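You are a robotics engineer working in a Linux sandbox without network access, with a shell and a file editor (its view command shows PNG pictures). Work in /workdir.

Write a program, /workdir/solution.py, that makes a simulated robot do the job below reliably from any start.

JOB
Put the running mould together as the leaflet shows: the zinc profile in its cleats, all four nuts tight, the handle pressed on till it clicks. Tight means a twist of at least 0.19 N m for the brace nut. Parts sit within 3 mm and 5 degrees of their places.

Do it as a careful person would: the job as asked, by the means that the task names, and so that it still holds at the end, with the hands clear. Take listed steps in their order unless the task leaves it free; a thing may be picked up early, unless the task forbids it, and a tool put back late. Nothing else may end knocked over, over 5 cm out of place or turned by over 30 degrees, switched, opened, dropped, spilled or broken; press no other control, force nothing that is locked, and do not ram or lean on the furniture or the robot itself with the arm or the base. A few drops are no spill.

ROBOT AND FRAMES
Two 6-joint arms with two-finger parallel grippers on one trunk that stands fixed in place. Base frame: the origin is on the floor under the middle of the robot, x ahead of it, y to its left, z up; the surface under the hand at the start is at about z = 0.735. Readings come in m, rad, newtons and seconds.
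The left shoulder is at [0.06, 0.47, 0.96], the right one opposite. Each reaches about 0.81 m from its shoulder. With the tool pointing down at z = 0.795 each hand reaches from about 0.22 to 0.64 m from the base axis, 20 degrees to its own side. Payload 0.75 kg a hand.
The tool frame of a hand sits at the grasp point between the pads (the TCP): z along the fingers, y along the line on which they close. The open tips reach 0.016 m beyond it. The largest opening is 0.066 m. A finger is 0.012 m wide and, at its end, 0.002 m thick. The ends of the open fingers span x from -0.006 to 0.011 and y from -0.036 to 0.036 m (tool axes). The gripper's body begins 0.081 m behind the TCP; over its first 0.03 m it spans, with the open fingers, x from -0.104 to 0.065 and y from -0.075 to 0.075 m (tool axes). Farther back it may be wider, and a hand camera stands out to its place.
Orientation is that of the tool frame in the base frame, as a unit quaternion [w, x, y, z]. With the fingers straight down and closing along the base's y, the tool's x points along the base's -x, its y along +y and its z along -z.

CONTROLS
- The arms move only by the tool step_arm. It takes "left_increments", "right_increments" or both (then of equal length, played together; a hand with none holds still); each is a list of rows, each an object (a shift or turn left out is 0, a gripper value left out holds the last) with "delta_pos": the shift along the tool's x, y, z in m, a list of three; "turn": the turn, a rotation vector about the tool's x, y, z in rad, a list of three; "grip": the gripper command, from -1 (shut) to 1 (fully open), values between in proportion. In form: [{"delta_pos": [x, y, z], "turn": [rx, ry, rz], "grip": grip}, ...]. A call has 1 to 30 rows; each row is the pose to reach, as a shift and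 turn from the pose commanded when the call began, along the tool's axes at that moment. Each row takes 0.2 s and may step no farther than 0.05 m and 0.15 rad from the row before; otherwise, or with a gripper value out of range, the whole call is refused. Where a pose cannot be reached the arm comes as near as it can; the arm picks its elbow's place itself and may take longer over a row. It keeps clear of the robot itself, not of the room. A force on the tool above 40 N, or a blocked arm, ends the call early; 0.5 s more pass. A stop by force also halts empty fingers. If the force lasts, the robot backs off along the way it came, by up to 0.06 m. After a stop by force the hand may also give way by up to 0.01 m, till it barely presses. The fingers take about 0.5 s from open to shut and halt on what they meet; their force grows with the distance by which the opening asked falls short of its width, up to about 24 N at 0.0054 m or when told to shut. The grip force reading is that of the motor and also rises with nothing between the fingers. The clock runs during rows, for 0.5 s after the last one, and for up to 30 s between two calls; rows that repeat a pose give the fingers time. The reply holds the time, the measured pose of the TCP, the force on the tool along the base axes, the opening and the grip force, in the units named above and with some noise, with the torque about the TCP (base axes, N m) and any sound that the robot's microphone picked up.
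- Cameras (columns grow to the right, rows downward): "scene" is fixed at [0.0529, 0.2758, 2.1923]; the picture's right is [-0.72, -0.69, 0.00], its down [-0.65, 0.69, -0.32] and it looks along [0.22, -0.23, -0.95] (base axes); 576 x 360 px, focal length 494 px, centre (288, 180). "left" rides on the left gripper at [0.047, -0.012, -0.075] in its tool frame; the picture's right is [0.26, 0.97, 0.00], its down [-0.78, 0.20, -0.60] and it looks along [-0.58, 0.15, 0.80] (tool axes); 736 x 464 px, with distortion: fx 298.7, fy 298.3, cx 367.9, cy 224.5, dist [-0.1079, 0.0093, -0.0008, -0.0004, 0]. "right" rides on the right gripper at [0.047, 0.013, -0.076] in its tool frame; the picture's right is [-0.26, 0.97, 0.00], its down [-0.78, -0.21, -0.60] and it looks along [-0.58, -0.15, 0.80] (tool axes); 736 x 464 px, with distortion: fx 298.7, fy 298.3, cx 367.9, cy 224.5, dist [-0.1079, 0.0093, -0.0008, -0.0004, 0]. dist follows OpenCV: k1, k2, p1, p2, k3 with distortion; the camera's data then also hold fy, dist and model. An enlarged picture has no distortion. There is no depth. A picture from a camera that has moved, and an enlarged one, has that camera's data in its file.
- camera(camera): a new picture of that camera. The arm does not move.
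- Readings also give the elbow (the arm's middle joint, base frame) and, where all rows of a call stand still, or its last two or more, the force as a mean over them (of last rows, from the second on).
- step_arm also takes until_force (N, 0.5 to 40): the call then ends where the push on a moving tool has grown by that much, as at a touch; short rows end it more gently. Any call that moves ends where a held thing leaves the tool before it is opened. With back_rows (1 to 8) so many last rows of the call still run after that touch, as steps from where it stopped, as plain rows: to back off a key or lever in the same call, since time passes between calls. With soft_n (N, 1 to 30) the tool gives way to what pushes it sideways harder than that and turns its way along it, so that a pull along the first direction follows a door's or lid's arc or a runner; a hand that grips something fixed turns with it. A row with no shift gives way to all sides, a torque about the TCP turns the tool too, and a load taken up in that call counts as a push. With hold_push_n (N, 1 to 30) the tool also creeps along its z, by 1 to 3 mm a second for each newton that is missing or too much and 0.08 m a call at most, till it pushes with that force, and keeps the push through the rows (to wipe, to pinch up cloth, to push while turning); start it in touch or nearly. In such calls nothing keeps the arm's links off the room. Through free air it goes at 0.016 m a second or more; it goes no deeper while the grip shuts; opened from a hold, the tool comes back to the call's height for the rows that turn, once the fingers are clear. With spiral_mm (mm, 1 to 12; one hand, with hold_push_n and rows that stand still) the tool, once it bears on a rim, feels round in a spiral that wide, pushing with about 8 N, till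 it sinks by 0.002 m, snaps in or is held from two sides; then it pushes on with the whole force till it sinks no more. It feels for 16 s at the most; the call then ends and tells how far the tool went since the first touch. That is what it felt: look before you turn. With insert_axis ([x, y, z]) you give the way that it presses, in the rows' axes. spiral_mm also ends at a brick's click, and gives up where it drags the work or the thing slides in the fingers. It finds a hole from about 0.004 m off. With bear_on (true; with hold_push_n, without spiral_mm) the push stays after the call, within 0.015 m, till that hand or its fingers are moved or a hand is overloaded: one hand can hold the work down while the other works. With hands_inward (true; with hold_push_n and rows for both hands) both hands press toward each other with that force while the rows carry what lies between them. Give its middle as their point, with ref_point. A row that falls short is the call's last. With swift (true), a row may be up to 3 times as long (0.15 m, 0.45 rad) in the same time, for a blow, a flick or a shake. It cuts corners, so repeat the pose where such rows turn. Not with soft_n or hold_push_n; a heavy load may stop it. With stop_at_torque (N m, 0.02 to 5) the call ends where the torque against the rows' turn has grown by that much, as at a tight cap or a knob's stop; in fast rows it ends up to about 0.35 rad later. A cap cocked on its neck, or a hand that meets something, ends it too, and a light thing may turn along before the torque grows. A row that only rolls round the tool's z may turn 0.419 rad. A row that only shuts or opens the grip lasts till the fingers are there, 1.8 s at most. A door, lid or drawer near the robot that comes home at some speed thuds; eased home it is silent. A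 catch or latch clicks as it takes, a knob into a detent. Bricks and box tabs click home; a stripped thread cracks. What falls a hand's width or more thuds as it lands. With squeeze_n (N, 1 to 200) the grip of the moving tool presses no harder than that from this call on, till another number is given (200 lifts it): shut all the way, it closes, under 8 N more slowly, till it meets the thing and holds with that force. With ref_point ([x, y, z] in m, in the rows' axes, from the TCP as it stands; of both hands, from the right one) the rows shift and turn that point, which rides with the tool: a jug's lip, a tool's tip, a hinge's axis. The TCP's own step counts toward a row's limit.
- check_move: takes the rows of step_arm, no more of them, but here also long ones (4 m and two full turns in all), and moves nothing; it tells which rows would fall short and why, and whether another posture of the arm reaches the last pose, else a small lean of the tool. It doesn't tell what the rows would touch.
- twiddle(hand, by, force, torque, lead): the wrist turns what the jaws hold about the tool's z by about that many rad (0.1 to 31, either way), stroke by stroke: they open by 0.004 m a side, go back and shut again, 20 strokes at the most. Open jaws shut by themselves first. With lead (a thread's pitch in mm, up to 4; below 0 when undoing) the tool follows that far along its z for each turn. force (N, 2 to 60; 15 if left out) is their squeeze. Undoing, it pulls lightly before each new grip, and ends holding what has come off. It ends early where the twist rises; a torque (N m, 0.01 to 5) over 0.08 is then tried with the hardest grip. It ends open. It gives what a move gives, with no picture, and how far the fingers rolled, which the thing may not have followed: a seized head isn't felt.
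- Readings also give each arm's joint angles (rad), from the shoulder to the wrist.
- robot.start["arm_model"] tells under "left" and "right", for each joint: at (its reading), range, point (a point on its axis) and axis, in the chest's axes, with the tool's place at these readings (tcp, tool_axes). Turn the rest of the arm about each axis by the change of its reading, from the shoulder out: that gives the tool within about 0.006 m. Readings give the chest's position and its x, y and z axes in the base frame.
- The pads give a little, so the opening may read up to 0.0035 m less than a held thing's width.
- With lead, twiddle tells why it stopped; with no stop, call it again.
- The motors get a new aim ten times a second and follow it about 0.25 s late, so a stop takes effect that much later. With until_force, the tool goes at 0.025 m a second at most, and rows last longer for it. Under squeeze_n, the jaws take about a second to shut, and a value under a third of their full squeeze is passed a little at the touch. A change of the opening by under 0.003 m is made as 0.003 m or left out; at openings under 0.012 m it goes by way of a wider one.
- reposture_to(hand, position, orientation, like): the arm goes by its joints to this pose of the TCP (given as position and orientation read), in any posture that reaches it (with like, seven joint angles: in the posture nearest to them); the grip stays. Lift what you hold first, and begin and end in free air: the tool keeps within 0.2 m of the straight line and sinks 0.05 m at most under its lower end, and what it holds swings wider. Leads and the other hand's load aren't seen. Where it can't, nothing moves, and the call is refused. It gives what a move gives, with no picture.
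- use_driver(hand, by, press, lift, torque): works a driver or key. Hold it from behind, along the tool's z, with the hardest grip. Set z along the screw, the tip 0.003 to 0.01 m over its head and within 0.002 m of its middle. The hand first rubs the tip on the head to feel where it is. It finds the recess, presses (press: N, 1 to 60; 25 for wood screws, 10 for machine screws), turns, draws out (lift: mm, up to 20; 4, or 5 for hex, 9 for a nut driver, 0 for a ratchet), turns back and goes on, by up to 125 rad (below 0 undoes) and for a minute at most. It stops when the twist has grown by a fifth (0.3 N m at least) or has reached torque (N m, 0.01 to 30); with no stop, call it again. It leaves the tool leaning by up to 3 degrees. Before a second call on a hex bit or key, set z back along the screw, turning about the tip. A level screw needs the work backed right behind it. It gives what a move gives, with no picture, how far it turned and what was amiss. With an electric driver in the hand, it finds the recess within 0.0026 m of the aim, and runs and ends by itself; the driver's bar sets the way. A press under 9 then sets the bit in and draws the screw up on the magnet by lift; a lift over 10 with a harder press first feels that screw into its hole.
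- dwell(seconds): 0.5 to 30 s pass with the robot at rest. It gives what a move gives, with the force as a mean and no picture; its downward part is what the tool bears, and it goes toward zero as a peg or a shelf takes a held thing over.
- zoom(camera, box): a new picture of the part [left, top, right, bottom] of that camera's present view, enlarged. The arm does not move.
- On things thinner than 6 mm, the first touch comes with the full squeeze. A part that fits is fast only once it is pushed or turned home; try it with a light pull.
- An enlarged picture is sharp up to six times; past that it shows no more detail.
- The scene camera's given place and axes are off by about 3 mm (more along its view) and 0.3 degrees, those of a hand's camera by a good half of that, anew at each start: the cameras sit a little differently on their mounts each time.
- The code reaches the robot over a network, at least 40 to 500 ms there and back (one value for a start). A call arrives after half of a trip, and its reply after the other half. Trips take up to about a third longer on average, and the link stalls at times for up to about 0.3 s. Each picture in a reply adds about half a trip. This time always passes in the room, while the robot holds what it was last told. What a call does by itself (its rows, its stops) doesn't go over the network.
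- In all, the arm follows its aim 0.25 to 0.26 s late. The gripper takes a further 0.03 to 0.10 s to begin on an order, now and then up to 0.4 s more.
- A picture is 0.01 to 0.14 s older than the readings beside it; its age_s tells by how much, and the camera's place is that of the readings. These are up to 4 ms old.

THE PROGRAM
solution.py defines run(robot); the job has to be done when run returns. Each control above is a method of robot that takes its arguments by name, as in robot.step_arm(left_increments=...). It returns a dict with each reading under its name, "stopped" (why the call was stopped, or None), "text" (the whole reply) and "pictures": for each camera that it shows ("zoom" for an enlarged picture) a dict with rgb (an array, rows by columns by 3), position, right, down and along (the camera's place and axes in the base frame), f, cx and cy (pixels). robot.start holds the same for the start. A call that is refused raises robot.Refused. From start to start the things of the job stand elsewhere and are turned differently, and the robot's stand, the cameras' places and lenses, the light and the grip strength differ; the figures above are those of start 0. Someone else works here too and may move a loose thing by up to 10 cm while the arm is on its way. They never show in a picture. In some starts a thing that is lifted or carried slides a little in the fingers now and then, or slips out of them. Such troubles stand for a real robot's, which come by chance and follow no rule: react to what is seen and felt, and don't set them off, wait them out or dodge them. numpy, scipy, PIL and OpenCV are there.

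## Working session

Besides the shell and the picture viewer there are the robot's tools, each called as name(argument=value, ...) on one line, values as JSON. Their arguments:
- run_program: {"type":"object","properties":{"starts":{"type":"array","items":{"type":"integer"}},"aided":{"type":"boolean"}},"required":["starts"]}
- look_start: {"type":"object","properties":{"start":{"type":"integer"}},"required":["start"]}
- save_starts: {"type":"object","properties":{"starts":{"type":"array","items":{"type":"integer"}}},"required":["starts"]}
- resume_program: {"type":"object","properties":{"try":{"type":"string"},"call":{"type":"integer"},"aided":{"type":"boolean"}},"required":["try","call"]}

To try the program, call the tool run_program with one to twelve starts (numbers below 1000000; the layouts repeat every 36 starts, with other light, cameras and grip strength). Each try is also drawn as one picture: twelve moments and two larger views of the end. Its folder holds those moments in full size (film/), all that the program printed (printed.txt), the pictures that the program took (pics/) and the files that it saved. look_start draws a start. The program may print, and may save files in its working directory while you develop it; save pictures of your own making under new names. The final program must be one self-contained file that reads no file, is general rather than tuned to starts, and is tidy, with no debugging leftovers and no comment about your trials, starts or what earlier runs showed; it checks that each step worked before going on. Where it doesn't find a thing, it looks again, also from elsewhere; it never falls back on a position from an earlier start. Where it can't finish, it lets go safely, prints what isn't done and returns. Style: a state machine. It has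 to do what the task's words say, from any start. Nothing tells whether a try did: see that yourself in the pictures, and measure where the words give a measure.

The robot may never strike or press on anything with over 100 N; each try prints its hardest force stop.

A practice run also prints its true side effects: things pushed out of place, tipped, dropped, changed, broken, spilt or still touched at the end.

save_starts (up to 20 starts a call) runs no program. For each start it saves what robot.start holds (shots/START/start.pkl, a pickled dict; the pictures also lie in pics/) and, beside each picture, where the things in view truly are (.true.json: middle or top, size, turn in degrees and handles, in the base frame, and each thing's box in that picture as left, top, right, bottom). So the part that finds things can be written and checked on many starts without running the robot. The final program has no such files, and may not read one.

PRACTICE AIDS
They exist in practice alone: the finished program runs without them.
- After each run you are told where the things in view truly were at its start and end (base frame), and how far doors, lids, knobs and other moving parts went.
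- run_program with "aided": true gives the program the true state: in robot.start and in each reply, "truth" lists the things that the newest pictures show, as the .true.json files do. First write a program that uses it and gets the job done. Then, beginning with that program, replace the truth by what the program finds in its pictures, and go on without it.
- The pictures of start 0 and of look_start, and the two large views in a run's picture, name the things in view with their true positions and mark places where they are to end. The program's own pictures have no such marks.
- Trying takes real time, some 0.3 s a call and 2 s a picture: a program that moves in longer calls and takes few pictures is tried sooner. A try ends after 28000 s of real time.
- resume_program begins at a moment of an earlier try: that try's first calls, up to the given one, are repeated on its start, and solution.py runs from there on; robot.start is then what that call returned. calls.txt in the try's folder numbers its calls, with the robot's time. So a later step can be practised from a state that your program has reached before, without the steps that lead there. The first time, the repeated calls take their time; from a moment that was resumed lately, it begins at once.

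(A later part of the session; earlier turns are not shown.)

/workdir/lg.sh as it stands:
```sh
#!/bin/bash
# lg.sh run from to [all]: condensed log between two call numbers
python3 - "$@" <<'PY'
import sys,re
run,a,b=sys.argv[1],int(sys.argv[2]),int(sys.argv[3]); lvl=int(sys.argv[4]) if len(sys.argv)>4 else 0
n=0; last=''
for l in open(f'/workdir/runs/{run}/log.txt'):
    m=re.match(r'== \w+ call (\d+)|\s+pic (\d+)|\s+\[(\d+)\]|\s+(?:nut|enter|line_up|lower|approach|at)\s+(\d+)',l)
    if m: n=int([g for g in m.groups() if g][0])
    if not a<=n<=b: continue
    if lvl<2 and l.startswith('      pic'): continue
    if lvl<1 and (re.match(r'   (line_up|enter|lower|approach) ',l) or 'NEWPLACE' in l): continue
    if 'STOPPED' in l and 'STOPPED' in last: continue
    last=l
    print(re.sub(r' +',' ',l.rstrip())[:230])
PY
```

run_program(starts=[241,220,245,256,277,281,285,262,267,271,275,278], aided=false)

```text
start 241: the program ran to its end; ended at 2328 s after 1372 calls; force stops 0; side effects: none; picture: runs/057_start241/film.png
truly, at the start (base frame, m): stock middle [0.586, -0.36, 0.797], turned -90.0 degrees; zinc profile middle [0.506, -0.335, 0.795], turned -90.0 degrees; pillar middle [0.536, 0.371, 0.774], turned -95.0 degrees; long brace middle [0.595, 0.26, 0.757], turned -89.0 degrees; pillar middle [0.447, -0.086, 0.774], turned -78.0 degrees; short brace middle [0.535, 0.26, 0.757], turned -92.0 degrees; brace nut middle [0.453, 0.407, 0.752], turned 81.0 degrees; brace nut middle [0.671, 0.267, 0.752], turned 69.0 degrees; brace nut middle [0.587, -0.188, 0.752], turned -77.0 degrees; brace nut middle [0.427, -0.473, 0.752], turned 35.0 degrees; red handle middle [0.423, -0.234, 0.758], turned -49.0 degrees; slipper middle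 [0.495, 0.03, 0.797], turned -90.0 degrees; running mould work board middle [0.5, -0.04, 0.749], turned -90.0 degrees
truly, at the end (base frame, m): stock middle [0.398, -0.028, 0.797], turned -93.0 degrees; zinc profile middle [0.39, -0.059, 0.8], turned -92.0 degrees; pillar middle [0.505, 0.035, 0.799], turned -114.0 degrees; long brace middle [0.352, -0.036, 0.834], turned -61.0 degrees; pillar middle [0.306, 0.046, 0.799], turned -41.0 degrees; short brace middle [0.452, -0.012, 0.834], turned 42.0 degrees; brace nut middle [0.505, 0.036, 0.847], turned 126.0 degrees; brace nut middle [0.398, -0.117, 0.847], turned -1.0 degrees; brace nut middle [0.4, -0.059, 0.847], turned -107.0 degrees; brace nut middle [0.305, 0.046, 0.847], turned 6.0 degrees; red handle middle [0.405, 0.046, 0.85], turned 125.0 degrees
The running mould is together.

start 220: the program ran to its end; ended at 1798 s after 1355 calls; force stops 0; side effects: none; picture: runs/057_start220/film.png
truly, at the start (base frame, m): stock middle [0.486, -0.31, 0.797], turned -90.0 degrees; zinc profile middle [0.406, -0.285, 0.795], turned -90.0 degrees; pillar middle [0.343, 0.437, 0.774], turned 60.0 degrees; long brace middle [0.495, 0.31, 0.757], turned -89.0 degrees; pillar middle [0.222, 0.174, 0.774], turned 136.0 degrees; short brace middle [0.435, 0.31, 0.757], turned -92.0 degrees; brace nut middle [0.306, 0.188, 0.752], turned 67.0 degrees; brace nut middle [0.419, 0.429, 0.752], turned 180.0 degrees; brace nut middle [0.409, -0.147, 0.752], turned 49.0 degrees; brace nut middle [0.237, -0.333, 0.752], turned -88.0 degrees; red handle middle [0.342, -0.284, 0.758], turned -112.0 degrees; slipper middle [0.395, 0.08, 0.797], turned -90.0 degrees; running mould work board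 middle [0.4, 0.01, 0.749], turned -90.0 degrees
truly, at the end (base frame, m): stock middle [0.333, 0.01, 0.797], turned -92.0 degrees; zinc profile middle [0.325, -0.019, 0.8], turned -92.0 degrees; pillar middle [0.438, 0.077, 0.799], turned -39.0 degrees; long brace middle [0.287, 0.002, 0.834], turned -60.0 degrees; pillar middle [0.239, 0.084, 0.799], turned 131.0 degrees; short brace middle [0.386, 0.028, 0.834], turned -137.0 degrees; brace nut middle [0.239, 0.083, 0.847], turned 44.0 degrees; brace nut middle [0.439, 0.077, 0.847], turned -138.0 degrees; brace nut middle [0.336, -0.02, 0.847], turned 148.0 degrees; brace nut middle [0.334, -0.078, 0.847], turned -112.0 degrees; red handle middle [0.339, 0.085, 0.85], turned 114.0 degrees
The running mould is together.

start 245: the program ran to its end; ended at 2630 s after 1484 calls; force stops 0; side effects: none; picture: runs/057_start245/film.png
truly, at the start (base frame, m): stock middle [0.586, -0.31, 0.797], turned -90.0 degrees; zinc profile middle [0.506, -0.285, 0.795], turned -90.0 degrees; pillar middle [0.465, 0.214, 0.774], turned 54.0 degrees; long brace middle [0.595, 0.31, 0.757], turned -89.0 degrees; pillar middle [0.342, 0.228, 0.774], turned -78.0 degrees; short brace middle [0.535, 0.31, 0.757], turned -92.0 degrees; brace nut middle [0.334, 0.352, 0.752], turned -64.0 degrees; brace nut middle [0.339, 0.269, 0.752], turned 77.0 degrees; brace nut middle [0.496, -0.184, 0.752], turned 55.0 degrees; brace nut middle [0.465, -0.104, 0.752], turned 112.0 degrees; red handle middle [0.434, -0.3, 0.758], turned -31.0 degrees; slipper middle [0.495, 0.08, 0.797], turned -90.0 degrees; running mould work board middle [0.5, 0.01, 0.749], turned -90.0 degrees
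truly, at the end (base frame, m): stock middle [0.406, -0.02, 0.797], turned -97.0 degrees; zinc profile middle [0.395, -0.049, 0.8], turned -97.0 degrees; pillar middle [0.517, 0.037, 0.799], turned -90.0 degrees; long brace middle [0.359, -0.023, 0.834], turned 115.0 degrees; pillar middle [0.32, 0.063, 0.799], turned -92.0 degrees; short brace middle [0.461, -0.007, 0.834], turned -143.0 degrees; brace nut middle [0.518, 0.036, 0.847], turned 5.0 degrees; brace nut middle [0.319, 0.062, 0.847], turned 46.0 degrees; brace nut middle [0.406, -0.05, 0.847], turned 83.0 degrees; brace nut middle [0.399, -0.108, 0.847], turned -35.0 degrees; red handle middle [0.419, 0.054, 0.85], turned 164.0 degrees
The running mould is together.

start 256: the program ran to its end; ended at 1712 s after 1337 calls; force stops 0; side effects: none; picture: runs/057_start256/film.png
truly, at the start (base frame, m): stock middle [0.486, -0.31, 0.797], turned -90.0 degrees; zinc profile middle [0.406, -0.285, 0.795], turned -90.0 degrees; pillar middle [0.343, 0.437, 0.774], turned 60.0 degrees; long brace middle [0.495, 0.31, 0.757], turned -89.0 degrees; pillar middle [0.222, 0.174, 0.774], turned 136.0 degrees; short brace middle [0.435, 0.31, 0.757], turned -92.0 degrees; brace nut middle [0.306, 0.188, 0.752], turned 67.0 degrees; brace nut middle [0.419, 0.429, 0.752], turned 180.0 degrees; brace nut middle [0.409, -0.147, 0.752], turned 49.0 degrees; brace nut middle [0.237, -0.333, 0.752], turned -88.0 degrees; red handle middle [0.342, -0.284, 0.758], turned -112.0 degrees; slipper middle [0.395, 0.08, 0.797], turned -90.0 degrees; running mould work board middle [0.4, 0.01, 0.749], turned -90.0 degrees
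truly, at the end (base frame, m): stock middle [0.327, 0.013, 0.797], turned -91.0 degrees; zinc profile middle [0.32, -0.017, 0.8], turned -91.0 degrees; pillar middle [0.432, 0.081, 0.799], turned -38.0 degrees; long brace middle [0.282, 0.005, 0.834], turned -59.0 degrees; pillar middle [0.232, 0.085, 0.799], turned 130.0 degrees; short brace middle [0.381, 0.031, 0.834], turned 44.0 degrees; brace nut middle [0.232, 0.085, 0.847], turned 39.0 degrees; brace nut middle [0.432, 0.081, 0.847], turned -130.0 degrees; brace nut middle [0.331, -0.017, 0.847], turned 166.0 degrees; brace nut middle [0.33, -0.075, 0.847], turned -115.0 degrees; red handle middle [0.332, 0.088, 0.85], turned 119.0 degrees
The running mould is together.

start 277: the program ran to its end; ended at 577 s after 239 calls; force stops 0; side effects: none; picture: runs/057_start277/film.png
truly, at the start (base frame, m): stock middle [0.586, -0.36, 0.797], turned -90.0 degrees; zinc profile middle [0.506, -0.335, 0.795], turned -90.0 degrees; pillar middle [0.536, 0.371, 0.774], turned -95.0 degrees; long brace middle [0.595, 0.26, 0.757], turned -89.0 degrees; pillar middle [0.447, -0.086, 0.774], turned -78.0 degrees; short brace middle [0.535, 0.26, 0.757], turned -92.0 degrees; brace nut middle [0.453, 0.407, 0.752], turned 81.0 degrees; brace nut middle [0.671, 0.267, 0.752], turned 69.0 degrees; brace nut middle [0.587, -0.188, 0.752], turned -77.0 degrees; brace nut middle [0.427, -0.473, 0.752], turned 35.0 degrees; red handle middle [0.423, -0.234, 0.758], turned -49.0 degrees; slipper middle [0.495, 0.03, 0.797], turned -90.0 degrees; running mould work board middle [0.5, -0.04, 0.749], turned -90.0 degrees
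truly, at the end (base frame, m): stock middle [0.606, -0.359, 0.761], turned -55.0 degrees; zinc profile middle [0.503, -0.335, 0.795], turned -90.0 degrees; pillar middle [0.536, 0.371, 0.774], turned -95.0 degrees; long brace middle [0.595, 0.26, 0.757], turned -89.0 degrees; pillar middle [0.341, -0.15, 0.774], turned -162.0 degrees; short brace middle [0.535, 0.26, 0.757], turned -92.0 degrees; brace nut middle [0.453, 0.407, 0.752], turned 81.0 degrees; brace nut middle [0.671, 0.267, 0.752], turned 69.0 degrees; brace nut middle [0.587, -0.188, 0.752], turned -77.0 degrees; brace nut middle [0.427, -0.473, 0.752], turned 35.0 degrees; red handle middle [0.42, -0.23, 0.758], turned -48.0 degrees
Setback in pick: the stock slipped out of the fingers
Not found: the stock
Not done: the stock in the slipper's groove

start 281: the program ran to its end; ended at 2322 s after 1475 calls; force stops 0; side effects: none; picture: runs/057_start281/film.png
truly, at the start (base frame, m): stock middle [0.586, -0.31, 0.797], turned -90.0 degrees; zinc profile middle [0.506, -0.285, 0.795], turned -90.0 degrees; pillar middle [0.465, 0.214, 0.774], turned 54.0 degrees; long brace middle [0.595, 0.31, 0.757], turned -89.0 degrees; pillar middle [0.342, 0.228, 0.774], turned -78.0 degrees; short brace middle [0.535, 0.31, 0.757], turned -92.0 degrees; brace nut middle [0.334, 0.352, 0.752], turned -64.0 degrees; brace nut middle [0.339, 0.269, 0.752], turned 77.0 degrees; brace nut middle [0.496, -0.184, 0.752], turned 55.0 degrees; brace nut middle [0.465, -0.104, 0.752], turned 112.0 degrees; red handle middle [0.434, -0.3, 0.758], turned -31.0 degrees; slipper middle [0.495, 0.08, 0.797], turned -90.0 degrees; running mould work board middle [0.5, 0.01, 0.749], turned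 -90.0 degrees
truly, at the end (base frame, m): stock middle [0.415, -0.023, 0.797], turned -97.0 degrees; zinc profile middle [0.405, -0.053, 0.8], turned -97.0 degrees; pillar middle [0.528, 0.034, 0.799], turned -93.0 degrees; long brace middle [0.37, -0.027, 0.834], turned 115.0 degrees; pillar middle [0.33, 0.058, 0.799], turned 166.0 degrees; short brace middle [0.472, -0.009, 0.834], turned -143.0 degrees; brace nut middle [0.528, 0.035, 0.847], turned -5.0 degrees; brace nut middle [0.329, 0.058, 0.847], turned 42.0 degrees; brace nut middle [0.409, -0.111, 0.847], turned -123.0 degrees; brace nut middle [0.416, -0.054, 0.847], turned -27.0 degrees; red handle middle [0.428, 0.051, 0.85], turned 165.0 degrees
The running mould is together.

start 285: the program ran to its end; ended at 2144 s after 1497 calls; force stops 0; side effects: none; picture: runs/057_start285/film.png
truly, at the start (base frame, m): stock middle [0.586, -0.41, 0.797], turned -90.0 degrees; zinc profile middle [0.506, -0.385, 0.795], turned -90.0 degrees; pillar middle [0.411, 0.038, 0.774], turned 41.0 degrees; long brace middle [0.595, 0.21, 0.757], turned -89.0 degrees; pillar middle [0.419, 0.306, 0.774], turned -12.0 degrees; short brace middle [0.535, 0.21, 0.757], turned -92.0 degrees; brace nut middle [0.689, 0.189, 0.747], turned -151.0 degrees; brace nut middle [0.34, 0.186, 0.752], turned -108.0 degrees; brace nut middle [0.541, -0.407, 0.752], turned -3.0 degrees; brace nut middle [0.456, -0.155, 0.752], turned 57.0 degrees; red handle middle [0.486, -0.256, 0.758], turned -82.0 degrees; slipper middle [0.495, -0.02, 0.797], turned -90.0 degrees; running mould work board middle [0.5, -0.09, 0.749], turned -90.0 degrees
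truly, at the end (base frame, m): stock middle [0.414, -0.015, 0.797], turned -91.0 degrees; zinc profile middle [0.408, -0.045, 0.8], turned -91.0 degrees; pillar middle [0.519, 0.052, 0.799], turned -40.0 degrees; long brace middle [0.369, -0.023, 0.834], turned -59.0 degrees; pillar middle [0.32, 0.057, 0.799], turned -132.0 degrees; short brace middle [0.468, 0.004, 0.834], turned -136.0 degrees; brace nut middle [0.417, -0.103, 0.847], turned 144.0 degrees; brace nut middle [0.519, 0.053, 0.847], turned -106.0 degrees; brace nut middle [0.418, -0.045, 0.847], turned 170.0 degrees; brace nut middle [0.319, 0.057, 0.847], turned 56.0 degrees; red handle middle [0.419, 0.06, 0.85], turned 179.0 degrees
The running mould is together.

start 262: the program ran to its end; ended at 2398 s after 1332 calls; force stops 0; side effects: none; picture: runs/057_start262/film.png
truly, at the start (base frame, m): stock middle [0.486, -0.41, 0.797], turned -90.0 degrees; zinc profile middle [0.406, -0.385, 0.795], turned -90.0 degrees; pillar middle [0.316, 0.088, 0.774], turned -165.0 degrees; long brace middle [0.495, 0.21, 0.757], turned -89.0 degrees; pillar middle [0.232, 0.187, 0.774], turned 110.0 degrees; short brace middle [0.435, 0.21, 0.757], turned -92.0 degrees; brace nut middle [0.38, 0.342, 0.752], turned -48.0 degrees; brace nut middle [0.32, 0.191, 0.752], turned 177.0 degrees; brace nut middle [0.323, -0.232, 0.752], turned 1.0 degrees; brace nut middle [0.33, -0.516, 0.752], turned 150.0 degrees; red handle middle [0.374, -0.252, 0.758], turned 57.0 degrees; slipper middle [0.395, -0.02, 0.797], turned -90.0 degrees; running mould work board middle [0.4, -0.09, 0.749], turned -90.0 degrees
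truly, at the end (base frame, m): stock middle [0.332, 0.01, 0.797], turned -97.0 degrees; zinc profile middle [0.322, -0.018, 0.8], turned -97.0 degrees; pillar middle [0.246, 0.092, 0.799], turned -180.0 degrees; long brace middle [0.286, 0.006, 0.834], turned -65.0 degrees; pillar middle [0.444, 0.066, 0.799], turned -121.0 degrees; short brace middle [0.387, 0.023, 0.834], turned -142.0 degrees; brace nut middle [0.444, 0.066, 0.847], turned -11.0 degrees; brace nut middle [0.245, 0.092, 0.847], turned 146.0 degrees; brace nut middle [0.333, -0.02, 0.847], turned 12.0 degrees; brace nut middle [0.326, -0.078, 0.847], turned 46.0 degrees; red handle middle [0.345, 0.084, 0.85], turned 121.0 degrees
The running mould is together.

start 267: the program ran to its end; ended at 1951 s after 1337 calls; force stops 0; side effects: none; picture: runs/057_start267/film.png
truly, at the start (base frame, m): stock middle [0.536, -0.21, 0.797], turned -90.0 degrees; zinc profile middle [0.456, -0.185, 0.795], turned -90.0 degrees; pillar middle [0.592, 0.405, 0.774], turned 124.0 degrees; long brace middle [0.545, 0.41, 0.757], turned -89.0 degrees; pillar middle [0.608, 0.468, 0.774], turned -5.0 degrees; short brace middle [0.485, 0.41, 0.757], turned -92.0 degrees; brace nut middle [0.29, 0.518, 0.752], turned 76.0 degrees; brace nut middle [0.381, 0.53, 0.752], turned 22.0 degrees; brace nut middle [0.391, -0.173, 0.752], turned 178.0 degrees; brace nut middle [0.299, -0.242, 0.752], turned -12.0 degrees; red handle middle [0.488, -0.049, 0.758], turned -154.0 degrees; running mould work board middle [0.45, 0.11, 0.749], turned -90.0 degrees; slipper middle [0.445, 0.18, 0.797], turned -90.0 degrees
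truly, at the end (base frame, m): stock middle [0.357, 0.02, 0.797], turned -95.0 degrees; zinc profile middle [0.348, -0.008, 0.8], turned -96.0 degrees; pillar middle [0.468, 0.08, 0.799], turned 119.0 degrees; long brace middle [0.311, 0.015, 0.834], turned -64.0 degrees; pillar middle [0.269, 0.099, 0.799], turned -17.0 degrees; short brace middle [0.412, 0.034, 0.834], turned -140.0 degrees; brace nut middle [0.269, 0.099, 0.847], turned -54.0 degrees; brace nut middle [0.468, 0.08, 0.847], turned 88.0 degrees; brace nut middle [0.353, -0.068, 0.847], turned 146.0 degrees; brace nut middle [0.358, -0.01, 0.847], turned -52.0 degrees; red handle middle [0.368, 0.095, 0.85], turned 89.0 degrees
The running mould is together.

start 271: the program ran to its end; ended at 2034 s after 1341 calls; force stops 0; side effects: none; picture: runs/057_start271/film.png
truly, at the start (base frame, m): stock middle [0.486, -0.31, 0.797], turned -90.0 degrees; zinc profile middle [0.406, -0.285, 0.795], turned -90.0 degrees; pillar middle [0.274, 0.426, 0.774], turned 57.0 degrees; long brace middle [0.495, 0.31, 0.757], turned -89.0 degrees; pillar middle [0.551, 0.032, 0.774], turned -16.0 degrees; short brace middle [0.435, 0.31, 0.757], turned -92.0 degrees; brace nut middle [0.544, 0.279, 0.752], turned -139.0 degrees; brace nut middle [0.391, 0.182, 0.752], turned -91.0 degrees; brace nut middle [0.367, -0.265, 0.752], turned -57.0 degrees; brace nut middle [0.259, -0.371, 0.752], turned -26.0 degrees; red handle middle [0.347, -0.129, 0.758], turned -5.0 degrees; slipper middle [0.395, 0.08, 0.797], turned -90.0 degrees; running mould work board middle [0.4, 0.01, 0.749], turned -90.0 degrees; leaflet middle [0.727, 0.123, 0.868], turned -90.0 degrees
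truly, at the end (base frame, m): stock middle [0.319, 0.021, 0.797], turned -92.0 degrees; zinc profile middle [0.311, -0.009, 0.8], turned -92.0 degrees; pillar middle [0.424, 0.088, 0.799], turned 113.0 degrees; long brace middle [0.274, 0.013, 0.834], turned -60.0 degrees; pillar middle [0.225, 0.093, 0.799], turned -95.0 degrees; short brace middle [0.373, 0.039, 0.834], turned -136.0 degrees; brace nut middle [0.225, 0.094, 0.847], turned 71.0 degrees; brace nut middle [0.425, 0.088, 0.847], turned 149.0 degrees; brace nut middle [0.322, -0.009, 0.847], turned -62.0 degrees; brace nut middle [0.32, -0.067, 0.847], turned -164.0 degrees; red handle middle [0.325, 0.096, 0.85], turned 134.0 degrees
The running mould is together.

start 275: the program ran to its end; ended at 2149 s after 1334 calls; force stops 0; side effects: none; picture: runs/057_start275/film.png
truly, at the start (base frame, m): stock middle [0.486, -0.21, 0.797], turned -90.0 degrees; zinc profile middle [0.406, -0.185, 0.795], turned -90.0 degrees; pillar middle [0.349, 0.367, 0.774], turned 134.0 degrees; long brace middle [0.495, 0.41, 0.757], turned -89.0 degrees; pillar middle [0.509, 0.236, 0.774], turned 33.0 degrees; short brace middle [0.435, 0.41, 0.757], turned -92.0 degrees; brace nut middle [0.538, 0.393, 0.752], turned 179.0 degrees; brace nut middle [0.221, 0.28, 0.752], turned 178.0 degrees; brace nut middle [0.481, -0.059, 0.752], turned 91.0 degrees; brace nut middle [0.235, -0.208, 0.752], turned -50.0 degrees; red handle middle [0.419, -0.074, 0.758], turned -50.0 degrees; slipper middle [0.395, 0.18, 0.797], turned -90.0 degrees; running mould work board middle [0.4, 0.11, 0.749], turned -90.0 degrees; leaflet middle [0.754, 0.168, 0.868], turned -92.0 degrees
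truly, at the end (base frame, m): stock middle [0.327, 0.02, 0.797], turned -92.0 degrees; zinc profile middle [0.319, -0.01, 0.8], turned -92.0 degrees; pillar middle [0.235, 0.093, 0.799], turned 139.0 degrees; long brace middle [0.281, 0.012, 0.834], turned -60.0 degrees; pillar middle [0.433, 0.086, 0.799], turned 170.0 degrees; short brace middle [0.381, 0.037, 0.834], turned -137.0 degrees; brace nut middle [0.434, 0.086, 0.847], turned -179.0 degrees; brace nut middle [0.234, 0.093, 0.847], turned 159.0 degrees; brace nut middle [0.328, -0.068, 0.847], turned -166.0 degrees; brace nut middle [0.33, -0.01, 0.847], turned -174.0 degrees; red handle middle [0.334, 0.095, 0.85], turned 119.0 degrees
The running mould is together.

start 278: the program ran to its end; ended at 2103 s after 1741 calls; force stops 0; side effects: none; picture: runs/057_start278/film.png
truly, at the start (base frame, m): stock middle [0.536, -0.41, 0.797], turned -90.0 degrees; zinc profile middle [0.456, -0.385, 0.795], turned -90.0 degrees; pillar middle [0.396, 0.339, 0.774], turned 104.0 degrees; long brace middle [0.545, 0.21, 0.757], turned -89.0 degrees; pillar middle [0.293, 0.327, 0.774], turned 12.0 degrees; short brace middle [0.485, 0.21, 0.757], turned -92.0 degrees; brace nut middle [0.275, 0.189, 0.752], turned 49.0 degrees; brace nut middle [0.604, 0.064, 0.752], turned 106.0 degrees; brace nut middle [0.414, -0.45, 0.752], turned -67.0 degrees; brace nut middle [0.471, -0.524, 0.752], turned -106.0 degrees; red handle middle [0.356, -0.257, 0.758], turned -127.0 degrees; slipper middle [0.445, -0.02, 0.797], turned -90.0 degrees; running mould work board middle [0.45, -0.09, 0.749], turned -90.0 degrees
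truly, at the end (base frame, m): stock middle [0.353, -0.004, 0.797], turned -98.0 degrees; zinc profile middle [0.342, -0.033, 0.8], turned -98.0 degrees; pillar middle [0.466, 0.049, 0.799], turned 105.0 degrees; long brace middle [0.307, -0.006, 0.834], turned 113.0 degrees; pillar middle [0.269, 0.081, 0.799], turned 6.0 degrees; short brace middle [0.409, 0.007, 0.834], turned 36.0 degrees; brace nut middle [0.466, 0.049, 0.847], turned 38.0 degrees; brace nut middle [0.344, -0.092, 0.847], turned 50.0 degrees; brace nut middle [0.353, -0.034, 0.847], turned 161.0 degrees; brace nut middle [0.268, 0.08, 0.847], turned 172.0 degrees; red handle middle [0.368, 0.07, 0.85], turned 136.0 degrees
Setback in fit: the nut does not go in
The running mould is together.
```

```bash
cd /workdir; cp -r src src_057; ./lg.sh 057_start277 60 300 2 | cut -c1-170 | tail -120; for r in runs/057_*; do echo $r $(grep -c Setback $r/log.txt) $(grep -h "Setback\|Not conf\|no way" $r/log.txt | cut -c1-70 | tr '\n' ';'); done
```

```text
 pic 113 l f298 boar:0.84 slip:0.89 leaf:0.56 long:0.83 stoc:1.00 shor:0.92 pill:1.00 nut:0.87
 pic 115 l f298 boar:0.92 slip:0.93 shor:0.93 pill:1.00 nut:1.00
 grip 118 w 49.8 tips [434.7 30.5 753.3] f [-4.6 8. 3.7]
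 closed pick 118 49.8 32.5
 pic 120 l f298 boar:0.79 slip:0.95 long:0.89 stoc:0.97 shor:0.95 pill:0.97 nut:0.75
 PLAN ferry slipper by left cost 2.1 from [500.6 32.2 784.9] tilt 1 to [423.9 15.7 744.4] slants 52 52 w 49.8
== set_down call 120 t 280 cpu 68
 pic 123 l f298 boar:0.86 slip:0.94 stoc:0.84 long:0.58 shor:0.83 zinc:0.83 hand:0.86 pill:1.00 nut:0.78 nut:0.86
 pic 126 l f298 boar:0.92 slip:0.88
 pic 132 l f298 boar:0.88 slip:0.94 stoc:0.82 shor:0.84 zinc:0.81 hand:0.74 pill:1.00 nut:1.00 nut:0.91
== choose call 132 t 296 cpu 70
 PLAN fit stock by right cost 0.3 from [ 596.4 -289.8 744.3] tilt 0 to [426.4 14.8 744.8] slants 0 0 w 32.5
== pick call 132 t 296 cpu 73
 pic 136 r f298 boar:0.95 stoc:0.86 zinc:0.96 hand:0.93
 pic 138 r f298 boar:0.94 stoc:0.81 zinc:0.96
 grip 143 w 17.4 tips [ 596.7 -365.9 808.8] f [-13.3 -1.7 -0.1]
 closed pick 143 62.8 17.4
 [144] STOPPED step_arm: stopped in row 8 (right hand): the held thing left the tool; the commanded pose is now the measured one
 at 144 send:787 < send:3005 < follow:826 < glide:835 < rise:840 < pick:2183 < pick:2684
Setback in pick: the stock slipped out of the fingers
== recover call 144 t 323 cpu 74
== choose call 146 t 327 cpu 74
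== search call 146 t 327 cpu 74
 pic 149 r f298 boar:0.70 leaf:1.00 zinc:0.23 slip:0.66 long:0.92 shor:0.88 hand:1.00 nut:0.93 nut:0.80
 pic 151 r f298 boar:0.63 leaf:0.98 zinc:0.23 nut:0.74
 pic 153 r f298 boar:0.74 zinc:0.23 pill:0.81 hand:0.93
 board [506.7 -39.3 748.8] tilt 0
 leaflet [796.4 -56.1 866.8] tilt 0
 slipper [424.9 14.7 797.8] tilt 0
 stock [ 556.7 -362.1 777. ] tilt 68
 zinc [ 506.4 -334.2 795.1] tilt 1
 long brace [602.1 260.8 757.1] tilt 0
 short brace [542.1 260.9 757.3] tilt 0
 pillar [ 347.8 -149.2 774.7] tilt 0
 pillar [543.2 372. 774.9] tilt 0
 nut [ 593.3 -187.6 751.6] tilt 0
 nut [678.3 267.4 751.9] tilt 0
 nut [ 432.7 -472.6 752.4] tilt 0
 nut [460.6 408.6 752.5] tilt 0
 handle [ 429.2 -233.7 758.2] tilt 81
== choose call 153 t 341 cpu 108
 PLAN raise stock right 0.6 [ 0. -158. 97.] slant 1 [2.5 0. 9. ]
== stand_up call 153 t 341 cpu 109
 pic 156 r f298 boar:0.93 stoc:0.85 zinc:0.63 nut:0.72
 pic 158 r f298 boar:0.93 stoc:0.89 zinc:0.70
 grip 164 w 5.3 tips [ 519.2 -450.4 788.4] f [-6.2 -1.1 0.1]
 closed stand_up 164 62.8 5.3
 TRUE []
 hangs [ 601.5 -360.5 808.7] tilt 0 w 19.3
== choose call 178 t 409 cpu 110
== search call 178 t 409 cpu 110
 pic 180 r f298 boar:0.60 leaf:0.73 zinc:0.23 slip:0.70 long:0.95 shor:0.86 nut:0.96
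 pic 182 r f298 boar:0.66 leaf:1.00 zinc:0.82 nut:0.82
 pic 184 r f298 boar:0.74 leaf:1.00 zinc:0.60 hand:0.92
 board [506.8 -39.2 748.8] tilt 0
 leaflet [796.3 -56.2 866.9] tilt 0
 slipper [424.7 14.6 797.8] tilt 0
 stock [ 580.4 -364.5 765.5] tilt 88
 zinc [ 506.6 -329.2 795. ] tilt 1
 long brace [602.2 260.9 757.2] tilt 0
 short brace [542.2 260.9 757.3] tilt 0
 pillar [ 347.9 -149.1 774.7] tilt 0
 pillar [543.3 372. 774.9] tilt 0
 nut [ 593.4 -187.5 751.6] tilt 0
 nut [678.3 267.4 752. ] tilt 0
 nut [ 432.9 -472.6 752.5] tilt 0
 nut [460.7 408.6 752.5] tilt 0
 handle [ 429.3 -233.5 758.3] tilt 81
== choose call 184 t 421 cpu 143
 PLAN raise stock right 1.4 [ 0. -158. 97.] slant 13 [2.5 0. 9. ]
== stand_up call 184 t 421 cpu 144
 pic 187 r f298 boar:0.85 stoc:0.82 zinc:1.00 nut:0.91
 pic 189 r f298 boar:0.81 stoc:0.81 zinc:0.55
 grip 192 w 5.3 tips [ 562.3 -460.6 763.2] f [ 1.5 -0.4 3.9]
 closed stand_up 192 62.8 5.3
 TRUE []
 hangs [ 624.7 -351.8 815.7] tilt 0 w 18.9
== choose call 206 t 486 cpu 145
== search call 206 t 486 cpu 145
 pic 208 r f298 boar:0.65 leaf:0.66 zinc:0.23 slip:0.75 long:0.95 shor:0.85 nut:0.95
 pic 210 r f298 boar:0.68 leaf:1.00 zinc:0.79 nut:0.88
 pic 212 r f298 boar:0.81 leaf:0.95 zinc:0.62 pill:1.00 hand:0.84
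 board [506.8 -39.2 748.8] tilt 0
 leaflet [796.2 -56.2 867. ] tilt 0
 slipper [424.7 14.6 797.8] tilt 0
 stock [ 607. -352.8 761. ] tilt 91
 zinc [ 506.8 -328.6 795. ] tilt 1
 long brace [602.2 260.9 757.2] tilt 0
 short brace [542.2 260.9 757.3] tilt 0
 pillar [ 347.9 -149.1 774.8] tilt 0
 pillar [543.3 372.1 775. ] tilt 0
 nut [ 593.4 -187.5 751.7] tilt 0
 nut [678.3 267.4 752. ] tilt 0
 nut [ 432.9 -472.5 752.5] tilt 0
 nut [460.7 408.6 752.6] tilt 0
 handle [ 429.3 -233.4 758.4] tilt 81
== choose call 212 t 497 cpu 181
 PLAN raise stock right 2.1 [ 0. -100. 97.] slant 24 [2.5 0. 9. ]
== stand_up call 212 t 497 cpu 182
 pic 216 r f298 boar:0.88 stoc:0.89 zinc:0.11 nut:0.81 nut:0.85
 pic 218 r f298 boar:0.84 stoc:0.90 zinc:0.21 nut:0.70 nut:0.86
 grip 223 w 5.3 tips [ 584.2 -399. 755.9] f [-4. 0.6 1.8]
 closed stand_up 223 62.8 5.3
 TRUE []
 hangs [ 648.2 -329.6 811.4] tilt 1 w 18.3
== choose call 237 t 570 cpu 183
Not found: the stock
== give_up call 237 t 570 cpu 183
Not done: the stock in the slipper's groove
Not done: the zinc profile in its cleats
Not done: a pillar on the far stud
Not done: a pillar on the near stud
Not done: the long brace on its studs
Not done: the short brace on its studs
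Not done: a tight nut on the far stud
Not done: a tight nut on the near stud
Not done: a tight nut on the middle stud
Not done: a tight nut on the end stud
Not done: the handle pressed on its peg
END call 239 t 577 cpu 183 mem 298
runs/057_start220 0
runs/057_start241 0
runs/057_start245 0
runs/057_start256 0
runs/057_start262 0
runs/057_start267 0
runs/057_start271 0
runs/057_start275 0
runs/057_start277 1 Setback in pick: the stock slipped out of the fingers;
runs/057_start278 1 Setback in fit: the nut does not go in;
runs/057_start281 0
runs/057_start285 0
```

View /workdir/runs/057_start277/film.png

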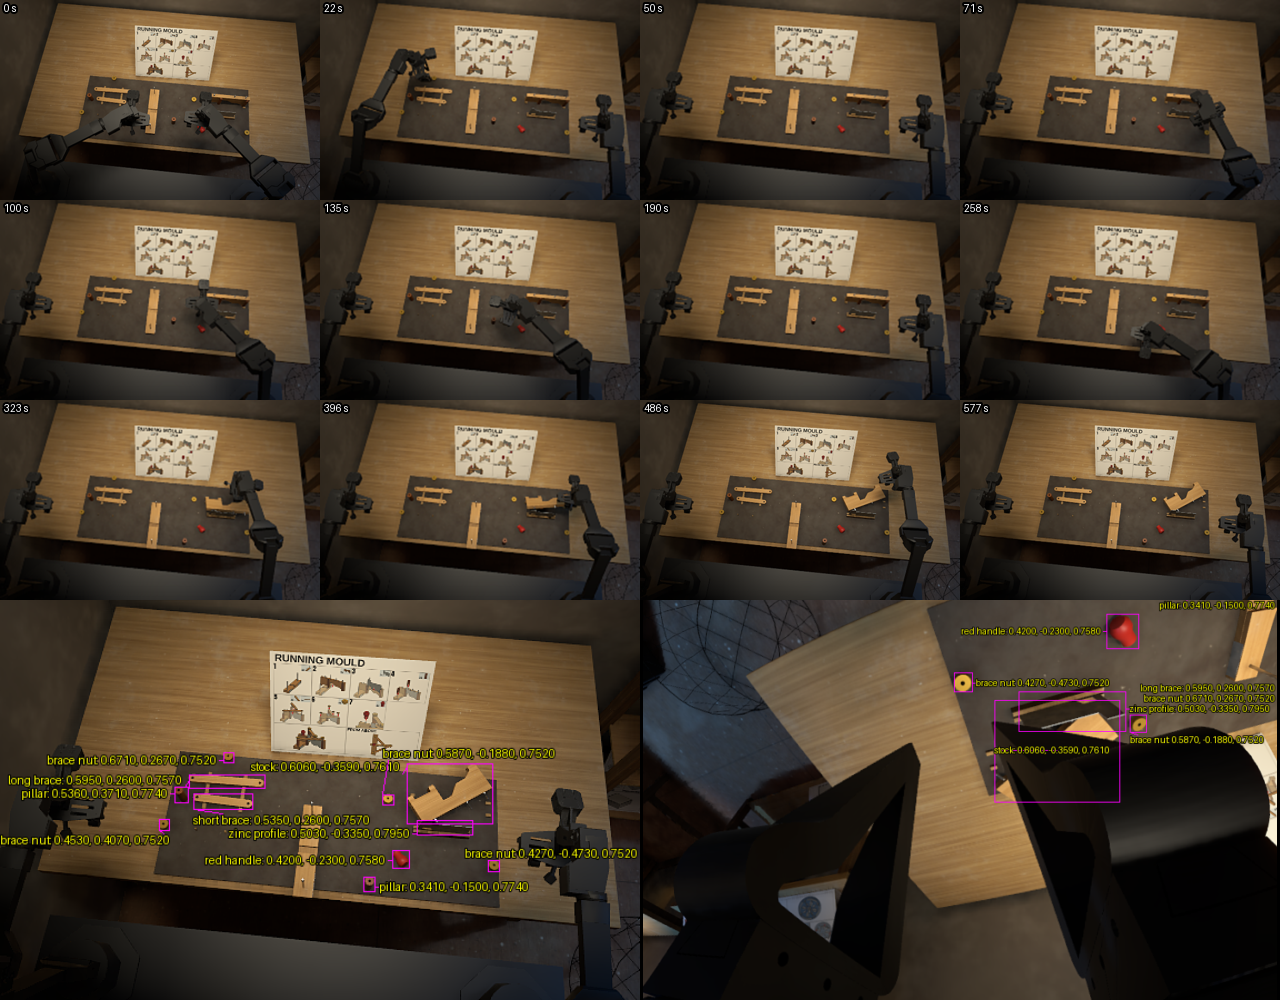

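```bash
cd /workdir && python mont.py /tmp/m.png 3 0.8 0 $(python pf.py 057_start277 138 149 156 158 178 180 187 189 208 216 218 237); grep -n "def stock_shape" -A16 src/b_shapes.py; grep -n "def board_shape" -A16 src/b_shapes.py; grep -l "PLAN raise.*stock" runs/*/log.txt
```

```text
82:def stock_shape():
83-    solids = plate((-9, 9), 84, [[(42, 0), (27.8, 0), (25.8, 3)], [(25.8, 13.3), (-25.8, 13.3)],
84-                                 [(-25.8, 3), (-27.8, 0), (-41.8, 0)], [(-41.8, 51), (-69.5, 51)],
85-                                 [(-69.5, 51), (-99.8, 26.3), (-130, 25.4)], [(-130, 25.4), (-156.3, 11.6)],
86-                                 [(-156.3, 0), (-182, 0)]], 'wood')
87-    solids += [stud(0, -100), stud(0, -158), lathe([(84, 4), (93.8, 4), (96, 2.5)], 'steel', 0, 5.5, 16)]
88-    for outer, slot, lip in ((-27, -33.5, -39.8), (-173, -166.5, -160.2)):
89-        solids += [box((-9, -12.2), (outer, slot), (1, 84), 'cleat'),
90-                   box((-12.2, -16.7), (outer, lip), (1, 81), 'cleat')]
91-    return solids
92-
93-
94-def zinc_shape():
95-    curve = [(-16, 11), (-5, 11), (2, 11.8), (9, 13.5), (16, 16.5), (22, 20.5), (26, 25), (32.5, 41)]
96-    body = plate((-1, 1), 79, [[(-66, 3), (-64, 0), (-52, 0)], [(-52, 2), (-45, 2.3), (-40, 5), (-29, 13.3)],
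97-                               [(-29, 13.3), (-16, 15.3)], curve, [(32.5, 41), (53.7, 41)],
98-                               [(53.7, 0), (64, 0), (66, 3)]], 'zinc')
64:def board_shape():
65-    solids = [box((-179.5, 179.5), (-450, 450), (-9, 0), 'board'),
66-              box((-193, 600), (-900, 900), (-40, -9), 'table', backdrop=True)]
67-    solids += [box((10, 119.5), (y - 5, y + 5), (0, 8), 'batten') for y in (250.4, 350.4)]
68-    solids += [box((4.4 + s * 1.5, 4.4 + s * 9.5), (-370.4, -220.4), (0, 18), 'batten') for s in (-1, 1)]
69-    solids += [box((89.7 + s * 9.6, 89.7 + s * 17.4), (y - 6, y + 6), (0, 15), 'batten')
70-               for s in (-1, 1) for y in (-215.4, -420)]
71-    return solids + [lathe([(0, 3), (12, 3)], 'batten', -50, y, 12, backdrop=True) for y in (280, 360)]
72-
73-
74-def slipper_shape():
75-    solids = [box((-125, 125), (-25, 25), (0, 13), 'wood')]
76-    for s in (-1, 1):
77-        solids += [box((s * 9.7, s * 125), (-25, 25), (13, 23), 'wood'), stud(s * 100, 0),
78-                   lathe([(23, 3), (84, 3)], 'batten', s * 100, 0, 16)]
79-    return solids
80-
runs/035_start71/log.txt
runs/057_start277/log.txt
```

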